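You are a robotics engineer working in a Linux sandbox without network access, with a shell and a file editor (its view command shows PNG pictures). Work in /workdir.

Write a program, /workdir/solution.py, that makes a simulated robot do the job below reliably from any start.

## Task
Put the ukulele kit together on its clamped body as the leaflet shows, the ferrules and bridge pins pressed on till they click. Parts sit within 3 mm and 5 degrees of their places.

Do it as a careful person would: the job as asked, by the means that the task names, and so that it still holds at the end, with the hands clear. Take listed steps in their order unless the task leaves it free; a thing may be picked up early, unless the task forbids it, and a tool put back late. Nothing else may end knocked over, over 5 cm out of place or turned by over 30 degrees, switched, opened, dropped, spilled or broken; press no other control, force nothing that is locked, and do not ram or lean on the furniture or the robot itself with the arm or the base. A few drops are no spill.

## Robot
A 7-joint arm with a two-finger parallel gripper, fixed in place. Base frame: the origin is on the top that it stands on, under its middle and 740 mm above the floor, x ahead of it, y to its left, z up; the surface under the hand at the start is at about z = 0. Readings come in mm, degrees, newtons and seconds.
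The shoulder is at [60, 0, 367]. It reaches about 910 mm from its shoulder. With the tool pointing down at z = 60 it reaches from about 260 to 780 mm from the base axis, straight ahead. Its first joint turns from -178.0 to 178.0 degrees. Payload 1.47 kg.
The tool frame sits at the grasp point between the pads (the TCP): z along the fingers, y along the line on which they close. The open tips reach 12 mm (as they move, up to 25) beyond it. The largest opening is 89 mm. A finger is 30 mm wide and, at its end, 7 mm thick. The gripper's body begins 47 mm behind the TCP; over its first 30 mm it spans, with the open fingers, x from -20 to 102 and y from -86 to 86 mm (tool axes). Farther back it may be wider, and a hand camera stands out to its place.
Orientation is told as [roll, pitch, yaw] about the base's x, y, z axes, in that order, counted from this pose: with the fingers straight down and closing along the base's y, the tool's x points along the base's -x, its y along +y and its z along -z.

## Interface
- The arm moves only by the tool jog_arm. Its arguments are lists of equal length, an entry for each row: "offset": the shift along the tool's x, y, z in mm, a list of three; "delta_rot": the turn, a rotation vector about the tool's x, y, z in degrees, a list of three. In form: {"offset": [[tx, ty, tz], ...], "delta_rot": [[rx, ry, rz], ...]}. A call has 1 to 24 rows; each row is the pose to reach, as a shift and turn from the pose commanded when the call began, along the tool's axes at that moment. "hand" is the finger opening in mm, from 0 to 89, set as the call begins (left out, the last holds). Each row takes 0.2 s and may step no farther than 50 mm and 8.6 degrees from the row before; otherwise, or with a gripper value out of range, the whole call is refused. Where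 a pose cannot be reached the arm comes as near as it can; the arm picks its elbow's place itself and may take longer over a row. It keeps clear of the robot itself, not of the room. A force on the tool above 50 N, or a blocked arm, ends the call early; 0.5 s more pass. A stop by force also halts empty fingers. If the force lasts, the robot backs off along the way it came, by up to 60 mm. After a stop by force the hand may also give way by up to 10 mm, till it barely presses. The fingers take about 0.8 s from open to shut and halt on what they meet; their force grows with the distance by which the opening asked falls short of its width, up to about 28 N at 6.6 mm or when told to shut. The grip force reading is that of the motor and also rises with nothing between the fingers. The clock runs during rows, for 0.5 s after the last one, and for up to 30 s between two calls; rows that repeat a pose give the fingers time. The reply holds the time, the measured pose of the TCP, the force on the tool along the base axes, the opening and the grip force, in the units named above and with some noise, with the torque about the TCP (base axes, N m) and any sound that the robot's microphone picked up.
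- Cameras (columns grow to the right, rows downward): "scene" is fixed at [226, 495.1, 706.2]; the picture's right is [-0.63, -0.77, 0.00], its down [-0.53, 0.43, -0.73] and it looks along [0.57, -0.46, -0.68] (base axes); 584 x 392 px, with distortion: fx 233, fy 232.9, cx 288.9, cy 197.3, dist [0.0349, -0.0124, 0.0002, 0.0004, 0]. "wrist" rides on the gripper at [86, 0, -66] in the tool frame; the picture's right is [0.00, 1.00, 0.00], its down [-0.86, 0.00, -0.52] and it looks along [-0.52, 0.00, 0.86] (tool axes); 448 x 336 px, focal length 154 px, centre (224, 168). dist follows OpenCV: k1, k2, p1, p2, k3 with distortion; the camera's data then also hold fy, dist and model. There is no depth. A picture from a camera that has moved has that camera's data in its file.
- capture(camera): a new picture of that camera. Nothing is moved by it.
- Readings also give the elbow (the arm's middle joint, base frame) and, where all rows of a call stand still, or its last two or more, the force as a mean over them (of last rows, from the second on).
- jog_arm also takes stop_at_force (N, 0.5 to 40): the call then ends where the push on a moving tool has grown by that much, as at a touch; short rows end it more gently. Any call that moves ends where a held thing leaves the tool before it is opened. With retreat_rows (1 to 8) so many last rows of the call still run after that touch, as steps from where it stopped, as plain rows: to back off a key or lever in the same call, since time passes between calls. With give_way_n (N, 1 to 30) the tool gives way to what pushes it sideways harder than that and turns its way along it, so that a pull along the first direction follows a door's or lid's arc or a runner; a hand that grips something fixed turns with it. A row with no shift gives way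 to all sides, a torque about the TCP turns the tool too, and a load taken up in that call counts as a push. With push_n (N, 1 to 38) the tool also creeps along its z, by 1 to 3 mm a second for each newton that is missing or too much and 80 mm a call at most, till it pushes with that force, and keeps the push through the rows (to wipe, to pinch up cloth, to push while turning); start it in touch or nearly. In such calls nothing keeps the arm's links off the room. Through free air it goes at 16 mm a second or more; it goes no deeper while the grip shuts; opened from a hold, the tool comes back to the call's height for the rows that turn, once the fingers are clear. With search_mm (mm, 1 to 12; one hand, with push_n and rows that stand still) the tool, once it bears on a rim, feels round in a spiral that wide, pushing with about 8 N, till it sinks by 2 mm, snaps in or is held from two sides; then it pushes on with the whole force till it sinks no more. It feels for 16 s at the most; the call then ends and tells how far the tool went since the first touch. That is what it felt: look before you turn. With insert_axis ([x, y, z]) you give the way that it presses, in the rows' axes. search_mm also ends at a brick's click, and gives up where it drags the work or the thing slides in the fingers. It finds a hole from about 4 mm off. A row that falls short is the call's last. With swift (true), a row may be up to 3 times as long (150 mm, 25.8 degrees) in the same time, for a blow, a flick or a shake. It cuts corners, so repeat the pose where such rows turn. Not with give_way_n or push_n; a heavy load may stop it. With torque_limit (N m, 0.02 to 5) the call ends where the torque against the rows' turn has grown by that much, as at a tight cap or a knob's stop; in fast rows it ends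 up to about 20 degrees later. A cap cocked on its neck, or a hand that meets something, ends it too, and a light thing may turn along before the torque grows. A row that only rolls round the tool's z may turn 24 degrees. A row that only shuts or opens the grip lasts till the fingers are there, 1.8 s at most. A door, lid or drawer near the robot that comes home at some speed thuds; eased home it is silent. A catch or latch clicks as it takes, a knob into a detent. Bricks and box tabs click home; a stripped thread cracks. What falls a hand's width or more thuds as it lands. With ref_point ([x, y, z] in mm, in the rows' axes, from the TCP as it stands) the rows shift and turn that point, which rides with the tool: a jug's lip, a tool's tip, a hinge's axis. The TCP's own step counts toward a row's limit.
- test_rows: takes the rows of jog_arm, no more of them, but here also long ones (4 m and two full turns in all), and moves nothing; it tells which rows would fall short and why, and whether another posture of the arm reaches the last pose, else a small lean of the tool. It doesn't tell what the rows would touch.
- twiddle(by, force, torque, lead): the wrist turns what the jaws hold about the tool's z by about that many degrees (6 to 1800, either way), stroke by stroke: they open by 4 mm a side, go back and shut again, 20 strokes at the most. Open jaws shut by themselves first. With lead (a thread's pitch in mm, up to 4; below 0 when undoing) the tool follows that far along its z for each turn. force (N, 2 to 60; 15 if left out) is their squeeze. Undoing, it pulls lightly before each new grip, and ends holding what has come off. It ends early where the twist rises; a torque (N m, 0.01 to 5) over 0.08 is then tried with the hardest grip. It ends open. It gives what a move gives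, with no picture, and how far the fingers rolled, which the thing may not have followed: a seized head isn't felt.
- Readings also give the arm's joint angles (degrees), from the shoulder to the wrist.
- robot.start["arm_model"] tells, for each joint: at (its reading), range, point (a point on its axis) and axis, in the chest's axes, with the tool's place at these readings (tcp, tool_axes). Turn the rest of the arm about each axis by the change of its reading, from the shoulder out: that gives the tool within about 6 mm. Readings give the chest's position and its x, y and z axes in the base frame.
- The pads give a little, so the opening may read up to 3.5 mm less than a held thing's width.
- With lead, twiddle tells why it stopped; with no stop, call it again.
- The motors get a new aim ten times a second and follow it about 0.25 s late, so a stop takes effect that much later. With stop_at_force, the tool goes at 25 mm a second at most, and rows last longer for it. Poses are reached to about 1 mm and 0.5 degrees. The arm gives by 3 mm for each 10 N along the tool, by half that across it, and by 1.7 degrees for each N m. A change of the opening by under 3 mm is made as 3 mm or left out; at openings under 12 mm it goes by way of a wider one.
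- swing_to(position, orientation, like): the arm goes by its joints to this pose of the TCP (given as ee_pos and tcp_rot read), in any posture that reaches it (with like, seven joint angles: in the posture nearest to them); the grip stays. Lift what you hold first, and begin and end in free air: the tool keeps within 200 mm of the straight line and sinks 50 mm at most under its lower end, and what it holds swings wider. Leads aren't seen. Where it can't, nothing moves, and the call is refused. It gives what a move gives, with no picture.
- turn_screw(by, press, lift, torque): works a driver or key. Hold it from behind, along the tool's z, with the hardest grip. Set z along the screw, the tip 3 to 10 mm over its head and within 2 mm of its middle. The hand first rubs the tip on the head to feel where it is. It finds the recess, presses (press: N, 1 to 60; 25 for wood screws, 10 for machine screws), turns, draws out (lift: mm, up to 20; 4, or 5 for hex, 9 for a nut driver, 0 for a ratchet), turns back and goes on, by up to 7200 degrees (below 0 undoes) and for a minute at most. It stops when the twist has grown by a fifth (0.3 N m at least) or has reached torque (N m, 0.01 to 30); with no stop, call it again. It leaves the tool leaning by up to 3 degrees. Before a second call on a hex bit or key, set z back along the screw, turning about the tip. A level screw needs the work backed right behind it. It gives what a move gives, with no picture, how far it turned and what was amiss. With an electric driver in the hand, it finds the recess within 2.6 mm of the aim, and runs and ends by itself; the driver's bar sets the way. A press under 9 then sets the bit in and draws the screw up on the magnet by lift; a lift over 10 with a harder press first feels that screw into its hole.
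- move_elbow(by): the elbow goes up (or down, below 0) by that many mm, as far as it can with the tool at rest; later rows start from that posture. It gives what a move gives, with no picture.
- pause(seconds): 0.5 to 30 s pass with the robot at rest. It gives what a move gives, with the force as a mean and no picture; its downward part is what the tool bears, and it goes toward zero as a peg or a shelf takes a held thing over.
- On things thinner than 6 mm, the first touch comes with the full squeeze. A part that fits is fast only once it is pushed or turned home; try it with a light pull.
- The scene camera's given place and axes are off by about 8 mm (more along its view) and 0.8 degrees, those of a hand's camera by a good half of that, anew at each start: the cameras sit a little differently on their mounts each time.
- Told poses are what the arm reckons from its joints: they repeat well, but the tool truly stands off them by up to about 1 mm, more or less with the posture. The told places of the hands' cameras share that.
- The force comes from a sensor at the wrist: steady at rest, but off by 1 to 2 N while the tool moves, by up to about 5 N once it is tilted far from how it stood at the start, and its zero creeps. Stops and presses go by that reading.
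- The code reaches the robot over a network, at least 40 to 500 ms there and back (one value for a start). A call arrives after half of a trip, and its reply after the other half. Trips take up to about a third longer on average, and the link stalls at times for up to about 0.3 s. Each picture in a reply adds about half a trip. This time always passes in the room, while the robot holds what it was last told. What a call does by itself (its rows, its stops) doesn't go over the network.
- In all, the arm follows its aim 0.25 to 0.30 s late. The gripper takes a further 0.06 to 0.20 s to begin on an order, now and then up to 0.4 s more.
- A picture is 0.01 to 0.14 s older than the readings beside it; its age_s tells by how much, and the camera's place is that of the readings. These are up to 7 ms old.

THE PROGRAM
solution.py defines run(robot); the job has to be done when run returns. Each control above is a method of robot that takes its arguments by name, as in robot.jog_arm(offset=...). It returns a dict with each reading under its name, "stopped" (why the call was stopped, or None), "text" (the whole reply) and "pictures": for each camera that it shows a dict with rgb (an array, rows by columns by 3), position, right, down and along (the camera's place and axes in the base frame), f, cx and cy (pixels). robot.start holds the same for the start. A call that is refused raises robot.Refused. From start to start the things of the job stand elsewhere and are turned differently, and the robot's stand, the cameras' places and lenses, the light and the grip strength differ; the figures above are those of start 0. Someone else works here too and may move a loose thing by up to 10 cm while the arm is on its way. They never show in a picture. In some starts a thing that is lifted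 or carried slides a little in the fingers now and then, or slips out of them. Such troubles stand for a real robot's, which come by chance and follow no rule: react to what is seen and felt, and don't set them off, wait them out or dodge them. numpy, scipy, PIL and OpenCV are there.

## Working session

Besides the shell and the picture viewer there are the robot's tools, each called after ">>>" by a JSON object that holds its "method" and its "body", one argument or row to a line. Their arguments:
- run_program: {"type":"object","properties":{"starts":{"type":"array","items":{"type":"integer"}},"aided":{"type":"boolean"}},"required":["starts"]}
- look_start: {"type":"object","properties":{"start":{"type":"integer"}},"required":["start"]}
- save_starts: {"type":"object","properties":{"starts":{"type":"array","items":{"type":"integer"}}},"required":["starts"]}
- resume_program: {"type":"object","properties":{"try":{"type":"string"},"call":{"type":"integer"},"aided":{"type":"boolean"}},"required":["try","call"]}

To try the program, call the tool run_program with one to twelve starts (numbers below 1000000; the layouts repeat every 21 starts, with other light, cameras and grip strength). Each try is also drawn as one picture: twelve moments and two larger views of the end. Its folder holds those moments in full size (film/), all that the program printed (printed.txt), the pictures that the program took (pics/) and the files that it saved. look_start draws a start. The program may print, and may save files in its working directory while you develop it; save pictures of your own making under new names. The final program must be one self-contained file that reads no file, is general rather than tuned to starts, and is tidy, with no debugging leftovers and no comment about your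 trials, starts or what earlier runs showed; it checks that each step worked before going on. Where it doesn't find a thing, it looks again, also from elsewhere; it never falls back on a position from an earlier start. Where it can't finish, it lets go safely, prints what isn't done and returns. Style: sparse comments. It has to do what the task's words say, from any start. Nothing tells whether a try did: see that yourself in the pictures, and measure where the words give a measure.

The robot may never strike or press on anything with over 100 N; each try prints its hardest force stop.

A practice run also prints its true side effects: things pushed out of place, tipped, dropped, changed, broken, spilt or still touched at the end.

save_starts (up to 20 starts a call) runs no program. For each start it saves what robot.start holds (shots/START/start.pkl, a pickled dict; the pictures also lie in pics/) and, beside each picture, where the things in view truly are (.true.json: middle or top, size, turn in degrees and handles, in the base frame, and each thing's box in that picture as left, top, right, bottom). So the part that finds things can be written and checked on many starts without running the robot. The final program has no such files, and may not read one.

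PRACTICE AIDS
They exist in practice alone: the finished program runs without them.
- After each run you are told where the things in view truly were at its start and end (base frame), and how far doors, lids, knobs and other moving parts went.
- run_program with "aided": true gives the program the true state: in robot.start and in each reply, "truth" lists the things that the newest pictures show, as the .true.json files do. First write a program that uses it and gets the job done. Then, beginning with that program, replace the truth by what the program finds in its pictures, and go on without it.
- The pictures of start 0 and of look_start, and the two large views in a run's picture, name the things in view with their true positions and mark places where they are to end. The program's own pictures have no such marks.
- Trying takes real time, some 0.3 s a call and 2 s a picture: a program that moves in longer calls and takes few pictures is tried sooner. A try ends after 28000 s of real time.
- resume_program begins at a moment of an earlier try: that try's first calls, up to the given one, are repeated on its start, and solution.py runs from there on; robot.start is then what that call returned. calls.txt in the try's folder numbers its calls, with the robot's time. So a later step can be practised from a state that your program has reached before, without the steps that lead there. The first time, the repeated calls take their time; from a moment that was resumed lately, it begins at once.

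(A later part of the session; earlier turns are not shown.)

```bash
cd /workdir; cat src/p5_job.py
```

```text
# ---------------------------------------------------------------- the bench

# Behind the jig stand the leaflet, leaning back, a mug and the wall.
LEAFLET_ROOM = [box((-440, 178), (0, 200), (-20, 300), at(0, 175, -66) @ turn(X * -27))]
BACKDROP = [box((370, 520), (280, 430), (-66, 34)), box((-1000, 1000), (430, 600), (-66, 1200))]
SURVEY_SPOTS = [(270, 40), (-120, -50), (-400, -30), (80, -170), (-280, -210), (-560, -90), (420, -120), (0, 130)]


class Bench:
    """Knows where things are, and looks for them."""

    def __init__(self, robot):
        self.robot = robot
        self.arm = Arm(robot)
        self.where = {}
        self.stock = {}
        self.trail = defaultdict(list)
        self.hunches = defaultdict(list)
        self.blanks = []
        self.lifted = set()
        self.fixtures = KEEP_OUT
        self.load = []

    @property
    def body(self):
        return self.pose_of("body")

    def thing(self, name):
        """The part as it lies, and its pose."""
        if name in self.stock:
            part, slot = self.stock[name]
            return part, self.pose_of(HOLDER.name) @ slot
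        return self.where[name]

    def pose_of(self, name):
        return self.thing(name)[1]

    def forget(self, name, place):
        self.where.pop(name, None)
        self.stock.pop(name, None)
        self.trail[name].append(place)

    def known(self, without=None):
        return [name for name in [*self.where, *(self.stock if HOLDER.name in self.where else ())] if name != without]

    def boxes_of(self, name):
        part, pose = self.thing(name)
        return moved(pose, part.boxes)

    def centre_of(self, name):
        part, pose = self.thing(name)
        return apply(pose, middle_of(part))

    def solids(self, without=None):
        return [b for name in self.known(without) for b in self.boxes_of(name)]

    def obstacles(self, without=None):
        unmeasured = "body" in self.where and LEAFLET.name not in self.where
        return self.solids(without) + self.fixtures + (moved(self.body, LEAFLET_ROOM) if unmeasured else [])

    def points(self):
        hand = hand_cloud(self.arm.width)
        return np.r_[hand, cloud(self.load)] if self.load else hand

    def travel(self, goal):
        self.arm.travel(goal, self.obstacles(), self.points())

    def lookalikes(self, name):
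        return [b for other in self.known(name) if self.thing(other)[0].tone in ("bone", "brass") for b in self.boxes_of(other)]

    def screened(self, views, name, margin=0.0):
        """The views, told what may hide the named thing."""
        halos = grown(self.lookalikes(name), margin) if margin else []
        for view in views:
            load = moved(view.tool, grown(self.load, 2)) if view.hand else []
            view.blockers = view.hand + load + self.solids(name) + halos + OWN_BOXES
        return views

    def visit(self, options, room=10.0):
        """Goes to the cheapest of the (cost, tool pose) options that is clear and within reach."""
        here, boxes, points = self.arm.here(), self.obstacles(), self.points()
        ranked = sorted(((cost + strain(pose) + abs(polar(pose)[3] - here[3]) / 200, k)
                         for k, (cost, pose) in enumerate(options)))
        clear = (options[k][1] for cost, k in ranked if cost < np.inf and clearance(boxes, points, options[k][1]) > room)
        poses = []
        for pose in itertools.islice(clear, 12):
            poses.append(pose)
            if self.try_travel(pose):
                return True
        if poses:
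            self.arm.unwind()
        return any(self.try_travel(pose) for pose in poses)

    def try_travel(self, goal):
        try:
            if self.arm.can_follow(self.arm.route(goal, self.obstacles(), self.points())):
                self.travel(goal)
                return True
        except Unreachable:
            note("  unreachable", polar(goal).round())  #DEV
        return False

    def overlook(self, target, distance, earlier=(), pitch=12):
        """A picture of the target from about that far, and from another side than the earlier ones."""
        options, mount = [], self.arm.mount
        screens = OWN_BOXES + (moved(self.body, BODY.boxes) if "body" in self.where else [])
        around = target + 6 * Z + np.pad(disc(distance / 8, 6), ((0, 0), (0, 1)))
        for yaw, lean in itertools.product(range(0, 360, 20), (25, 12, 0, -15, -30)):
            tool = at(yaw=yaw) @ turn(Y * lean) @ DOWN
            tool[:3, 3] = target - apply(tool @ mount, distance * unit(np.array([0, -0.25, 1])))
            eye = apply(tool, mount[:3, 3])
            alike = sum(np.exp(-np.sum((eye - view.pose[:3, 3]) ** 2) / (0.6 * distance) ** 2) for view in earlier)
            options.append((abs(lean - pitch) / 15 + 6 * hidden_by(screens, eye, around).mean() + 4 * alike, tool))
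        return [self.arm.look()] if self.visit(options, min(25, distance / 12)) else []

    def look_round(self, target, distance, count):
        views = []
        for _ in range(count):
            views += self.overlook(target, distance, views)
        return views

    def find_body(self):
        views = [View(self.robot.start["pictures"]["scene"])]
        for spot in ((330, 0), (300, -350), (300, 350), None):
            for _, pose in candidates(BODY, views, at(350, 0, BODY.lies_at), (500, 850), cell=3, count=3, margin=12):
                fit = refine(BODY.edges, views, pose, (10, 10, 5, 0.5, 0.5, 5))
                if fit.share > 0.7 and fit.count > 100:
                    self.note_body(at(*fit.pose[:2, 3], BODY.lies_at, yaw_of(fit.pose)))
                    return
            if spot:
                views = (self.overlook(np.array([*spot, 0.0]), 480)
                         or [View(self.robot.capture(camera="scene")["pictures"]["scene"])])
        raise Trouble("the ukulele's body was not found")

    def note_body(self, pose):
        self.where["body"] = BODY, pose
        self.fixtures = KEEP_OUT + moved(pose, JIG + BACKDROP)

    def calibrate(self):
        """Measures how the hand camera sits on its mount, from views of the body all round."""
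        middle = polar(self.body @ at(40, 0, 125) @ DOWN)
        middle[1] = np.clip(middle[1], 250, 620)
        rolls = [(50, 0), (115, 25), (180, 0), (180, -25), (245, 25), (310, 0)]
        views = []
        for roll, pitch in rolls[::1 if self.arm.here()[3] < 180 else -1]:
            options = [(k, at(z=rise) @ unpolar([*middle[:3], roll + aside, 0, pitch * share]))
                       for k, (share, rise, aside) in enumerate(itertools.product((1, 0.5), (0, 40), (0, -20, 20)))]
            if self.visit(options, 15):
                views.append(self.arm.look())
        if len(views) < 3:
            raise Trouble("the body could not be seen from enough sides")
        rough = self.body
        for view in self.screened(views, "body"):
            _, guess = candidates(BODY, [view], self.body, (200, 140), count=1)[0]
            fit = refine(BODY.edges, [view], guess, (8, 8, 5, 0.5, 0.5, 3), WIDE)
            if fit.share > 0.7:
                rough = at(*fit.pose[:2, 3], BODY.lies_at, yaw_of(fit.pose))
                break
        fit = refine(BODY.edges, views, rough, (8, 8, 0.6, 0.15, 0.15, 3), (12, 10) + WIDE, calibrate=True)
        if fit.share < 0.7:
            raise Trouble("the hand camera could not be calibrated")
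        self.note_body(levelled(fit.pose))
        self.arm.correction = fit.correction
        note("calibrated", fit.share, delta(np.eye(4), fit.correction), fit.pose[:3, 3], yaw_of(fit.pose))  #DEV

    def find_leaflet(self):
        """Measures where the leaflet stands, since what is dropped may roll up to its foot."""
        views = self.look_round(apply(self.body, (-130, 190, -65)), 330, 2)
        frame = self.body @ at(-130, 215, -BODY.lies_at)
        for _, pose in candidates(LEAFLET, views, frame, (380, 110), cell=4, count=3, margin=20) if views else ():
            facing = at(0, 15, 0, 180 * (pose[:3, 1] @ frame[:3, 1] < 0)) @ at(y=-15)
            fit = refine(LEAFLET.edges, self.screened(views, LEAFLET.name), pose @ facing, (15, 15, 0.5, 0.3, 0.1, 5), (12,) + WIDE)
            note("leaflet", fit.share, fit.count, delta(self.body, fit.pose)); keep("leaflet", views, body=self.body)  #DEV
            if fit.share > 0.8 and fit.count > 60 and gap(fit.pose, frame)[1] < 20:
                self.where[LEAFLET.name] = LEAFLET, fit.pose
                return

    def fit_large(self, part, views, guess, reaches):
        """(lie, fit) of a large part. Once it has been lifted, it may lie face down."""
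        overturns = part.name in self.lifted & FACE_DOWN.keys() and part is not ON_EDGE
        fits = [(lie, measure(lie, views, guess, reaches, middle_of(part)))
                for lie in [part] + ([FACE_DOWN[part.name]] if overturns else [])]
        return max(fits, key=lambda option: option[1].count * (option[1].share - 0.5))

    def leads(self, part, views, centre, half, height):
        """(merit, pose) for the places in that region of the views where the large part seems to lie."""
        middle, found, stray = middle_of(part), [], part.name in self.lifted
        frame, count = at(*centre[:2], height, yaw_of(self.body)), 10 if stray and length_of(part) < 100 else 4
        look = part._replace(tone="carving") if part is ROSETTE and height > BODY.lies_at else part
        for score, pose in candidates(look, self.screened(views, part.name), frame, half, count=count):
            seeing = [v for v in views if v.sees(apply(pose, part.edges["point"])).mean() > 0.4]
            seeing = sorted(seeing, key=lambda v: -np.linalg.norm(v.pose[:3, 3] - pose[:3, 3]))
            if score < 0.2 or not seeing or box_distance(KEEP_OUT, apply(pose, [middle]))[0] < 0:
                continue
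            guesses = [pose @ at(*middle, flip) @ at(*(slide * X - middle))
                       for flip in (0, 180) for slide in ((0, -4, 4) if part is FRETBOARD else (0,))]
            fit = max((self.fit_large(part, seeing[-1 - stray:], guess, (5, 4) + FINE)[1]
                       for guess in guesses), key=lambda other: other.share)
            if fit.share > (0.45 if stray else 0.6):
                found.append((score + fit.share, fit.pose @ at(yaw=carving_angle(seeing[-1], fit.pose) if part is ROSETTE else 0)))
        return found

    def spot(self, part, views, centre, half, heights):
        """Looks for a large part in that region of the views. Notes where it is, or a hunch if in doubt."""
        found = [lead for height in heights for lead in self.leads(part, views, centre, half, height)]
        merit, pose = max(found, key=lambda lead: lead[0], default=(0, None))
        note("spot", part.name, merit and (round(merit, 2), pose[:3, 3], round(yaw_of(pose)), round(tilt_of(pose))))  #DEV
        if merit > 1.3:
            self.where[part.name] = part, pose
        elif found:
            self.hunches[part.name].append((merit, pose))
        return merit > 1.3

    def follow_hunch(self, part):
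        """Takes a closer look at the latest hunch, unless it has had one."""
        places = [apply(pose, middle_of(part)) for _, pose in self.hunches[part.name]]
        fresh = len(distinct(places, 60)) > len(distinct(places[:-1], 60))
        return fresh and self.look_near(part, places[-1], part.lies_at)

    def survey(self, parts):
        """Looks over the table, from more places while something is missing."""
        views, centre = [], apply(self.body, (-80, 0, 0))
        for count, (x, y) in enumerate(SURVEY_SPOTS):
            views += self.overlook(apply(self.body, (x, y, -65)), 360)
            if count >= 2:
                parts = [part for part in parts if not self.spot(part, views, centre, (640, 400), [part.lies_at])
                         and not self.follow_hunch(part)]
                if not parts:
                    return True
        return False

    def look_near(self, part, centre, height):
        """Looks for a large part round the centre, at that height or on the bare table."""
        distance, views = 230 + length_of(part) / 5, []
        for further, heights in ((0, [height]), (0, {height, depth_of(part)}), (90, {height, depth_of(part)})):
            views += self.overlook(centre, distance + further, views)
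            if views and self.spot(part, views, centre, (140 + further,) * 2, heights):
                return True
        return False

    def find_large(self, part):
        """Looks for a large part of the kit where it was last, and then all over."""
        name = part.name
        self.hunches[name] = []
        if name in self.where and self.look_near(part, self.centre_of(name), self.pose_of(name)[2, 3]):
            return
        if self.survey([part]) and self.look_near(part, self.centre_of(name), part.lies_at):
            return
        hunches = [(merit - 0.15 * self.blanks_at(apply(pose, middle_of(part)), 40), pose)
                   for merit, pose in self.hunches[name]]
        merit, pose = max(hunches, key=lambda hunch: hunch[0], default=(0, None))
        if merit < 0.9:
            raise Missing(f"the {name} was not found")
        self.where[name] = part, pose

    def blanks_at(self, place, within):
        return sum(np.linalg.norm(place - blank) < within for blank in self.blanks)

    def sightings(self, name, part, views, centre, half):
        """Free places where something small of the part's tone lies, the clearest and nearest first."""
        boxes, found, levels = self.obstacles(name), [], {0: []}
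        for b in sorted((b for b in boxes if min(b.half[:2]) > 14 and b.pose[2, 2] > 0.99 and top_of(b) < 78), key=top_of):
            levels.setdefault(top_of(b) if top_of(b) > max(levels) + 2.5 else max(levels), []).append(b)
        self.screened(views, name, 2)
        for level, height in itertools.product(levels, (4,) if part is FERRULE else (4, min(14, depth_of(part) - 1))):
            score = specks(part.tone, views, at(*centre[:2], level + height), (half, half)) - (height > 4) * 0.05
            rows, columns = np.nonzero((score > 0.1) & (score == cv2.dilate(score, np.ones((7, 7)))))
            places = np.c_[centre[0] - half + 2 * columns, centre[1] - half + 2 * rows, level + 4 + 0 * rows]
            borne = box_distance(levels[level], places - 5 * Z) < 1 if level else True
            borne &= np.linalg.norm(places - self.body[:3, 3], axis=1) > 24
            possible = borne & (box_distance(boxes + grown(self.lookalikes(name), 1.5), places) > 1.2)
            merit = score[rows, columns] - np.linalg.norm(places[:, :2] - centre[:2], axis=1) / 2000
            found += zip(merit[possible], places[possible])
        return distinct([place for _, place in sorted(found, key=lambda f: -f[0])], 6)

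    def ways_to_lie(self, part, views, place):
        """Yields (lie, rough pose) for each way that the small part can lie at the place."""
        for slot in IN_HOLDER[part.name] if HOLDER.name in self.where else ():
            pose = self.pose_of(HOLDER.name) @ slot
            if np.hypot(*(pose[:2, 3] - place[:2])) < 6 + length_of(part) / 2:
                yield part, pose
        for lie in [part] + [lies[part.name] for lies in (FALLEN, UPSIDE_DOWN) if part.name in lies]:
            middle, frame = lie.boxes[0].pose[:3, 3] * (1, 1, 0), at(*place[:2], place[2] - 4 + depth_of(lie))
            if length_of(part) > 30:
                lower = at(z=-depth_of(lie) / 2)
                start = inv(lower) @ candidates(lie, views, lower @ frame, (40, 40), 1, 1, 5)[0][1]
                yield from ((lie, start @ at(*middle, yaw) @ at(*-middle)) for yaw in (0, -6, 6))
            else:
                yield from ((lie, frame @ at(yaw=yaw) @ at(*-middle)) for yaw in range(0, lie.symmetry, 20))

    def make_out(self, name, part, views, place):
        """Fits the small part at the place: (merit, (lie, pose)) of the best way for it to lie."""
        best, others = (0, None), self.lookalikes(name)
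        for _ in range(2):
            start = place
            for lie, guess in self.ways_to_lie(part, views, start):
                middle = lie.boxes[0].pose[:3, 3]
                fit = refine(lie.edges, views, guess, LEVEL, (4,) + FINE, middle * (1, 1, 0))
                centre = apply(fit.pose, middle)
                contrasts = np.array([view.contrast(lie.edges, fit.pose, lie.tone) for view in views])
                if (contrasts > 0.18).sum() > 1 and box_distance(others, centre[None])[0] > 2:
                    merit = (fit.share + fit.close + np.nanmean(contrasts)) / 3 - 0.04 * self.blanks_at(centre, 12)
                    if DEV.get("verbose"): note("      ", lie is part, lie is UPSIDE_DOWN.get(part.name), round(yaw_of(fit.pose)), round(merit, 2), round(fit.share, 2), round(fit.close, 2), contrasts)  #DEV
                    if merit > best[0]:
                        best, place = (merit, (lie, levelled(fit.pose))), np.r_[centre[:2], place[2]]
            if not 0.4 < best[0] < 0.72 or np.linalg.norm(place - start) < 1.5:
                break
        note("make out", place, best[0], best[1] and (best[1][0] is part, best[1][0] is UPSIDE_DOWN.get(part.name), best[1][1][:3, 3], round(yaw_of(best[1][1]))), truth_near(place)); keep("small" + part.name, views, place=start, truth=truth_near(place))  #DEV
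        return best

    def regions(self, name):
        """Yields the (centre, distance) to look from for a stray part: along its trail first, and then all over."""
        trail = distinct([place * (1, 1, 0) for place in self.trail[name][::-1]], 120)[:2]
        spots = sorted((apply(self.body, (x, y, -65)) for x, y in SURVEY_SPOTS), key=lambda s: np.linalg.norm(s - trail[0]))
        yield from itertools.product(trail, (220, 300))
        if DEV.get("short"): return  #DEV
        yield from itertools.product(spots, (300,))

    def small_finds(self, name, part):
        """Yields (merit, (lie, pose)) for each likely place in turn, and None between the regions."""
        tried, last = [], self.trail[name][-1]
        for centre, distance in itertools.chain([(last, 0)] * int(last[2] < 21), self.regions(name)):
            views = self.look_round(centre, distance, 2) if distance else []
            places = self.sightings(name, part, views, centre, 0.8 * distance) if views else [last * (1, 1, 0) + 4 * Z]
            note("sightings", centre, np.array(places[:5]).round().tolist()); keep("wide" + name, views, centre=centre, boxes=[tuple(b) for b in self.obstacles(name)], where={k: (v[0].name, v[1]) for k, v in self.where.items()}, stock={k: (v[0].name, v[1]) for k, v in self.stock.items()})  #DEV
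            for place in places[:5]:
                if all(np.linalg.norm(place - other) > 14 for other in tried):
                    tried.append(place)
                    views = self.look_round(place, 140, 3)
                    for near in self.sightings(name, part, views, place, 24)[:3] if views else ():
                        yield self.make_out(name, part, views, near)
            yield None

    def large_finds(self, name, part):
        """The same for a large part, which may lie on anything and lean on it."""
        tried, middle = [], middle_of(part)
        for centre, distance in self.regions(name):
            views = self.look_round(centre, distance + 10 + length_of(part) / 5, 2)
            keep("large" + name, views, centre=centre)  #DEV
            leads = [(merit - np.linalg.norm(apply(pose, middle)[:2] - centre[:2]) / 800, lie, pose)
                     for lie in [part] + [ON_EDGE] * (part is BRIDGE) for level in (0, 11, 67) if views
                     for merit, pose in self.leads(lie, views, centre, (0.7 * distance,) * 2, level + depth_of(lie))]
            for merit, lie, pose in sorted(leads, key=lambda lead: -lead[0])[:4]:
                place = apply(pose, middle)
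                if all(lie is not other or np.linalg.norm(place - before) > 12 for other, before in tried):
                    tried.append((lie, place))
                    views = self.screened(self.look_round(place, 120 + length_of(part) / 4, 2), name)
                    if views:
                        lie, fit = self.fit_large(lie, views, pose, (6, 4) + FINE)
                        note("face", round(merit, 2), lie is part, lie is ON_EDGE, fit.share, fit.count, fit.pose[:3, 3], round(yaw_of(fit.pose)), tilt_of(fit.pose)); keep("face" + part.name, views, pose=fit.pose)  #DEV
                        if lie is ROSETTE:
                            fit = fit._replace(pose=fit.pose @ at(yaw=carving_angle(views[-1], fit.pose)))
                        shown = min(1, 2 * fit.count / len(lie.edges))
                        yield fit.share * shown - 0.05 - 0.04 * self.blanks_at(place, 40), (lie, fit.pose)
            yield None

    def find_stray(self, name, part):
        """Searches for a part that has left its place, and is content with less the longer it takes."""
        if name in self.where:
            self.forget(name, self.centre_of(name))
        best, wanted = (0.5, None), 0.68
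        for find in (self.small_finds if part.name in FALLEN else self.large_finds)(name, part):
            best = max(best, find or best, key=lambda option: option[0])
            if best[1] and best[0] > wanted:
                break
            wanted -= 0.05 * (find is None)
        if best[1] is None:
            raise Missing(f"the {name} was not found")
        self.where[name] = best[1]
```

```bash
cd /workdir; cat src/p4_arm.py
```

```text
# ---------------------------------------------------------------- moving

SHOULDER = np.array([60.0, 0.0, 367.0])
OWN_BOXES = [box((-140, 137), (-130, 221), (80, 100)), box((-100, 100), (-100, 100), (0, 80)),
             box((10, 110), (-50, 50), (100, 430)), box((-135, -65), (135, 205), (100, 1200))]
KEEP_OUT = grown(OWN_BOXES[:1], 3) + OWN_BOXES[1:]
WRIST_BOXES = [box((-34, 34), (-54, 54), (-160, -77)), box((-57, -34), (-20, 20), (-125, -88)),
               box((-15, 15), (-15, 15), (-27, 1), at(86.4, 0, -66.3) @ turn(Y * -31)),
               box((34, 85), (-6, 6), (-115, -80)), box((-42, 42), (-42, 42), (-280, -160))]


def cloud(boxes, step=14.0):
    """Points on the boxes' surfaces."""
    out = []
    for b in boxes:
        axes = [np.linspace(-1, 1, int(min(2 * h / step, 12)) + 2) for h in b.half]
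        grid = np.stack(np.meshgrid(*axes), -1).reshape(-1, 3)
        out.append(apply(b.pose, grid[np.abs(grid).max(1) == 1] * b.half))
    return np.concatenate(out)


@functools.cache
def hand_cloud(opening):
    palm, *fingers = hand_boxes(opening)
    return np.r_[cloud(fingers, 9), cloud([palm] + WRIST_BOXES, 30)]


def polar(pose, near=180.0):
    """Bearing, radius, height, yaw counted from the bearing, and lean of a tool pose."""
    dx, dy, _ = pose[:3, 3] - SHOULDER
    bearing, yaw = np.degrees(np.arctan2(dy, dx)), yaw_of(pose @ DOWN)
    lean = rotvec_of(at(yaw=-yaw) @ pose @ DOWN)
    return np.array([bearing, np.hypot(dx, dy), pose[2, 3], near + wrap(yaw - bearing - near), *lean[:2]])


def unpolar(p):
    return at(*SHOULDER[:2], 0, p[0]) @ at(p[1], 0, p[2], p[3]) @ turn([p[4], p[5], 0]) @ DOWN


def strain(pose):
    """0 for a comfortable tool pose, more towards the limits of the elbow-up arm, infinite beyond them."""
    x, y, z = pose[:3, 3] - 247 * pose[:3, 2] - SHOULDER
    radius = math.hypot(x, y)
    stretch = math.hypot(radius - 76, z)
    if stretch > 637 or radius < 168 or stretch < 140:
        return np.inf
    upper = math.atan2(z, radius - 76) + math.acos(min((298 ** 2 + stretch ** 2 - 351 ** 2) / (596 * stretch), 1))
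    forearm = math.atan2(z - 298 * math.sin(upper), radius - 76 - 298 * math.cos(upper)) - math.radians(12.7)
    # Seen along the tool, the elbow should lie towards the base, or else the wrist flips over.
    reach = 342 * math.cos(forearm) + 76
    bend = np.array([x * reach / radius, y * reach / radius, 342 * math.sin(forearm)]) @ pose[:3, :2]
    across = unit(np.array([-y, x, 0]) @ pose[:3, :2])
    outward = across[::-1] * (-1, 1)
    inward = bend @ outward
    roll = bend + max(40 - inward, 0) * outward
    last_joint = abs(math.degrees(math.atan2(roll[1], roll[0])))
    loads = [(stretch - 610) / 27, (205 - radius) / 37, (85 - inward) / 130]
    return np.inf if max(loads) > 1 else 3 * sum(max(load, 0) for load in loads) + 6 * ramp(last_joint, 135, 180) ** 1.5


def clearance(boxes, points, pose):
    world = apply(pose, points)
    middle = (world.min(0) + world.max(0)) / 2
    reach = np.linalg.norm(world - middle, axis=1).max() + 40
    near = [b for b in boxes if box_distance([b], middle[None])[0] < reach]
    return min(world[:, 2].min(), box_distance(near, world).min())


def straight(a, b, step=40.0):
    change = inv(a) @ b
    shift, rotvec = change[:3, 3], rotvec_of(change)
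    count = int(max(np.linalg.norm(shift) / step, np.linalg.norm(rotvec) / 8)) + 1
    return [a @ twist(np.r_[shift, rotvec] * k / count) for k in range(1, count + 1)]


def arcs(corners, step=42.0):
    """Rows along straight lines in polar space, which keep the last joint within its range."""
    rows = []
    for a, b in zip(corners, corners[1:]):
        d = b - a
        length = np.linalg.norm([np.radians(d[0]) * max(a[1], b[1]), d[1], d[2]])
        angle = max(abs(d[0] + d[3]) + np.hypot(d[4], d[5]), abs(d[0]))
        if length > 0.05 or angle > 0.05:
            count = int(max(length, angle * 5.25) / step) + 1
            rows += [unpolar(a + d * k / count) for k in range(1, count + 1)]
    return rows


class Arm:
    def __init__(self, robot):
        self.robot = robot
        self.reading = robot.start
        self.aim = self.pose
        self.correction = np.eye(4)
        self.mounts = [inv(self.pose) @ camera_pose(robot.start["pictures"]["wrist"])]
        self.clicks = 0
        self.grasp = None

    @property
    def pose(self):
        pose = at(*self.reading["ee_pos"])
        pose[:3, :3] = Rotation.from_euler("xyz", self.reading["tcp_rot"], degrees=True).as_matrix()
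        return pose @ DOWN

    @property
    def width(self):
        return self.reading["width"]

    @property
    def force(self):
        return np.array(self.reading["contact_force"])

    @property
    def told_mount(self):
        first = self.mounts[0]
        changes = [np.r_[m[:3, 3], rotvec_of(m)] for m in (inv(first) @ m for m in self.mounts)]
        return first @ twist(np.median(changes, axis=0))

    @property
    def mount(self):
        return self.told_mount @ self.correction

    def listen(self, reading):
        sounds = [line for line in reading.get("text", "").splitlines() if line.startswith("heard")]
        self.clicks += any("snap" in line or "click" in line for line in sounds)
        if sounds or reading.get("stopped") and "as was asked" not in reading["stopped"]: note("  !!", reading.get("time_s"), sounds, (reading.get("stopped") or "")[:70], reading.get("width"), reading.get("ee_pos"))  #DEV
        return reading

    def take(self, reading):
        self.reading = self.listen(reading)
        if reading["stopped"]:
            self.aim = self.pose
        if self.grasp and self.width < 0.6 * self.grasp:
            self.grasp = None
            raise Dropped("it slipped out of the fingers")

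    def arrived(self):
        distance, angle = gap(self.aim, self.pose)
        return distance < 3 and angle < 1.5

    def rows_for(self, poses):
        steps = [inv(self.aim) @ pose for pose in poses]
        return {"offset": [s[:3, 3].round(3).tolist() for s in steps],
                "delta_rot": [rotvec_of(s).round(4).tolist() for s in steps]}

    def send(self, poses, **options):
        try:
            reading = self.robot.jog_arm(**self.rows_for(poses), **options)
        except self.robot.Refused as refusal:
            raise Trouble(f"a move was refused: {refusal}")
        self.aim = poses[-1]
        self.take(reading)

    def jog(self, poses, **options):
        """Runs through the poses; False if the arm was stopped or fell short."""
        while poses:
            count = 20 if any(gap(self.aim, p)[1] > 160 for p in poses[:24]) else 24
            self.send(poses[:count], **options)
            poses = poses[count:]
            if self.reading["stopped"]:
                return False
            if not self.arrived():
                self.wait()
            if not self.arrived():
                note("  !! short", gap(self.aim, self.pose), self.reading["joint angles"], self.force)  #DEV
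                # Out of reach the robot forgets its aim; held back by something, it keeps it.
                if np.linalg.norm(self.force) < 7:
                    self.aim = self.pose
                return False
        return True

    def line(self, goal, step=40.0, **options):
        return self.jog(straight(self.aim, goal, step), **options)

    def shift(self, offset, step=40.0, **options):
        return self.line(at(*offset) @ self.aim, step, **options)

    def nudge(self, goal, step, **options):
        """Moves so that the measured pose, rather than the commanded one, comes to the goal."""
        return self.line(goal @ inv(self.pose) @ self.aim, step, **options)

    def touch(self, depth, force=3.0):
        """Goes down until the hand meets something; False if it does not."""
        self.shift((0, 0, -depth), 0.8, stop_at_force=force)
        return bool(self.reading["stopped"])

    def push(self, force, free):
        """Presses straight down with that force, or with 12 N after a click, lets off and tells how far it went.

        The arm yields outwards under load, so the aim leads inwards and follows what side force remains.
        """
        start, clicks, trim = self.pose, self.clicks, np.zeros(3)
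        inward = unit((SHOULDER - start[:3, 3]) * (1, 1, 0))
        first, sunk = self.aim, 0.0
        for _ in range(45):
            felt, travel = self.force - free, start[2, 3] - self.pose[2, 3]
            force = 12 if self.clicks > clicks else force
            if felt[2] > force or travel > 12 or self.reading["stopped"] and sunk:
                break
            sunk += np.clip(0.3 * (force + 1 - felt[2]), 0.6, 1.2 if felt[2] < 14 else 2)
            trim += np.clip(0.2 * felt * (1, 1, 0), -0.6, 0.6)
            lead = 0.53 * max(sunk - travel - 0.5, 0) * (felt[2] > 1.5)
            self.send([at(*(trim + lead * inward - sunk * Z)) @ first] * 3)
            note("    push", sunk, start[2, 3] - self.pose[2, 3], (self.pose - start)[:2, 3], self.force - free, self.width)  #DEV
        travel = start[2, 3] - self.pose[2, 3]
        self.line(at(z=0.3) @ self.pose, 3)
        return travel

    def slide(self, shift, free):
        """Makes the level shift with a light push downwards, following what gives way by up to 10 mm."""
        left, lowest = np.linalg.norm(shift), self.pose[2, 3] - 10
        for _ in range(45):
            felt = self.force - free
            if left < 1 or np.hypot(*felt[:2]) > 12 or self.pose[2, 3] < lowest:
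                break
            step = min(4, left) * (felt[2] > 1.5)
            left -= step
            self.send([at(*(step * unit(shift) + np.clip(0.25 * (felt[2] - 4), -1.2, 1.2) * Z)) @ self.aim] * 3)
            note("    slide", left, self.pose[:3, 3], self.force - free)  #DEV

    def force_along(self, poses):
        """Runs through the poses against a resistance, with the aim leading by as much as the arm yields."""
        for pose in poses:
            for _ in range(3):
                self.send([at(*np.clip((self.aim - self.pose)[:3, 3], -7, 7)) @ pose] * 2)
                note("     ", (self.pose - pose)[:3, 3], self.force, self.width)  #DEV
                if np.linalg.norm((self.pose - pose)[:3, 3]) < 1.1:
                    break

    def wait(self, seconds=0.5):
        self.take(self.robot.pause(seconds=seconds))

    def fingers(self, opening):
        self.jog([self.aim] * 3, hand=float(opening))
        for _ in range(5):
            before = self.width
            self.wait()
            if abs(self.width - before) < 0.15:
                break

    def here(self):
        return polar(self.aim, 180 - self.reading["joint angles"][6] / 2)

    def verdict(self, poses):
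        try:
            return self.listen(self.robot.test_rows(**self.rows_for(poses)))["text"]
        except self.robot.Refused:
            return "every row is in reach"

    def can_follow(self, corners):
        poses = []
        for a, b in zip(corners, corners[1:]):
            count = int(max(abs(b[0] - a[0]) / 30, abs(b[0] + b[3] - a[0] - a[3]) / 60)) + 1
            poses += [unpolar(a + (b - a) * k / count) for k in range(1, count + 1)]
        return "every row is in reach" in self.verdict(poses[:24])

    def can_reach(self, poses, opening):
        """Whether some posture keeps the arm clear of the robot itself at each of the poses."""
        if min(box_distance(OWN_BOXES, apply(pose, hand_cloud(opening))).min() for pose in poses) > 40:
            return True
        if abs(self.width - opening) > 2:
            self.fingers(opening)
        return not any("no clear posture" in self.verdict([pose]) for pose in poses)

    def route(self, goal, boxes, points):
        """The lowest clear way to the goal, as polar corners."""
        a, b = self.here(), polar(goal)
        ends = [(pose, clearance(boxes, points, pose)) for pose in (self.aim, goal)]
        lowest = min((points @ pose[2, :3]).min() for pose in (self.aim, goal))
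        far = np.linalg.norm(self.aim[:2, 3] - goal[:2, 3]) > 110
        base = max(a[2], b[2], 85 - lowest if far else 0)
        best, least = (-np.inf, None), min(2, *(room - 5 for _, room in ends))

        def wanted(pose):
            """The room to keep: little straight above a tight end, and more away from it."""
            return min(15, *(room + 0.3 * (np.hypot(*(pose - end)[:2, 3]) + gap(pose, end)[1]) for end, room in ends))

        slants = (0, 20, 45, 90) if min(a[1], b[1]) < 280 else (0,)
        for rise, detour, slant in itertools.product((0, 25, 60, 110, 170), (None, (230, 660), (330, 330)), slants):
            high = [np.r_[p[0], p[1] + slant * (p[1] < 280), base + rise, p[3:]] for p in (a, b)]
            if detour:
                high[1:1] = [np.r_[p[0], np.clip(p[1], *detour), p[2:4], 0, 0] for p in high]
            corners, margin = [a, *high, b], 0
            strained = sum(strain(pose) == np.inf for pose in arcs(corners)[2:-2])
            for pose in arcs(corners, 60) + arcs(corners, 18):
                room = clearance(boxes, points, pose)
                margin = min(margin, room - wanted(pose))
                if room < least or margin - 3 * strained <= best[0]:
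                    break
            else:
                if margin > -1 and not strained:
                    return corners
                best = margin - 3 * strained, corners
        if best[1] is None:
            raise Unreachable("there is no clear way")
        return best[1]

    def travel(self, goal, boxes, points):
        shortfalls = 0
        for _ in range(7):
            rows = arcs(self.route(goal, boxes, points))
            start = polar(self.aim)[0]
            near = [*itertools.takewhile(lambda row: abs(polar(row)[0] - start) < 75, rows)]
            whole = len(near) == len(rows)
            arrived = self.jog(near + [goal] * 3 * whole)
            if self.reading["stopped"]:
                raise Trouble("the hand met something on its way")
            if abs(self.reading["joint angles"][2]) > 35:
                self.straighten(boxes, points)
            elif not arrived:
                shortfalls += 1
            if whole and gap(self.pose, goal)[0] < 3 + shortfalls:
                return
            if shortfalls == 3:
                break
            if shortfalls == 2 or abs(self.reading["joint angles"][2]) > 55:
                self.unwind()
        raise Unreachable("the arm could not get there")

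    def straighten(self, boxes, points):
        """Swings the elbow upright again, which drifts aside as the arm goes round."""
        start, joints = self.aim, self.reading["joint angles"]
        rise = next((z for z in (0, 20, 40, 70, 100) if clearance(boxes, points, at(z=z - 25) @ start) > 10), 100)
        if max(abs(joints[2]), abs(joints[4])) > 80:
            rise = max(rise, 400 - start[2, 3])
        self.shift((0, 0, rise))
        joints, (bearing, _, _, roll, _, _) = self.reading["joint angles"], self.here()
        like = [bearing, joints[1] * np.cos(np.radians(joints[2])), 0, joints[3], 0, joints[5], 180 - roll]
        if not self.swing(self.pose, like):
            self.take(self.robot.move_elbow(by=400))
        note("  straighten", rise, np.round(joints), np.round(self.reading["joint angles"]))  #DEV
        self.aim = self.pose
        self.jog(straight(self.aim, start) + [start] * 2)

    def unwind(self):
        """Rises clear of everything and swings into an easy posture."""
        bearing, radius, height, *_ = self.here()
        self.shift((0, 0, max(200 - height, 0)))
        self.line(unpolar([bearing, np.clip(radius, 330, 520), max(height, 360), *self.here()[3:]]))
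        if self.pose[2, 3] > 280:
            self.swing(unpolar([bearing, 400, 380, 180, 0, 0]), [bearing, -15, 0, 124, 0, 71, 0])
        note("  unwind", self.reading["joint angles"], self.pose[:3, 3])  #DEV

    def swing(self, pose, like):
        """Goes to the pose by the joints, into the posture nearest to the given one; False if it cannot."""
        angles = Rotation.from_matrix((pose @ DOWN)[:3, :3]).as_euler("xyz", degrees=True)
        try:
            self.take(self.robot.swing_to(position=pose[:3, 3].tolist(), orientation=angles.tolist(),
                                          like=[float(angle) for angle in like]))
        except self.robot.Refused:
            return False
        self.aim = self.pose
        return True

    def settle(self, goal, point=(0, 0, 0), within=0.25, hop=8.0):
        """Lands on the goal from above. The joints stick, so each correction needs a run-up."""
        aim = goal
        for _ in range(6):
            if not self.jog(straight(self.aim, at(z=hop) @ aim) + straight(at(z=hop) @ aim, aim, 4) + [aim] * 2):
                return False
            miss = apply(goal, point) - apply(self.pose, point)
            spin = wrap(yaw_of(goal @ DOWN) - yaw_of(self.pose @ DOWN))
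            if np.hypot(*miss[:2]) <= within and abs(miss[2]) < 0.7 and abs(spin) < 0.35:
                break
            centre = apply(aim, point)
            aim = at(*(centre + 0.8 * miss), spin * (abs(spin) > 0.25)) @ at(*-centre) @ aim
        return True

    def look(self):
        view = View(self.listen(self.robot.capture(camera="wrist"))["pictures"]["wrist"], self.correction)
        self.mounts.append(inv(self.pose) @ view.told)
        view.tool = view.told @ inv(self.told_mount)
        view.hand = view.blockers = moved(view.tool, grown(hand_boxes(self.width), 0.8))
        return view
```

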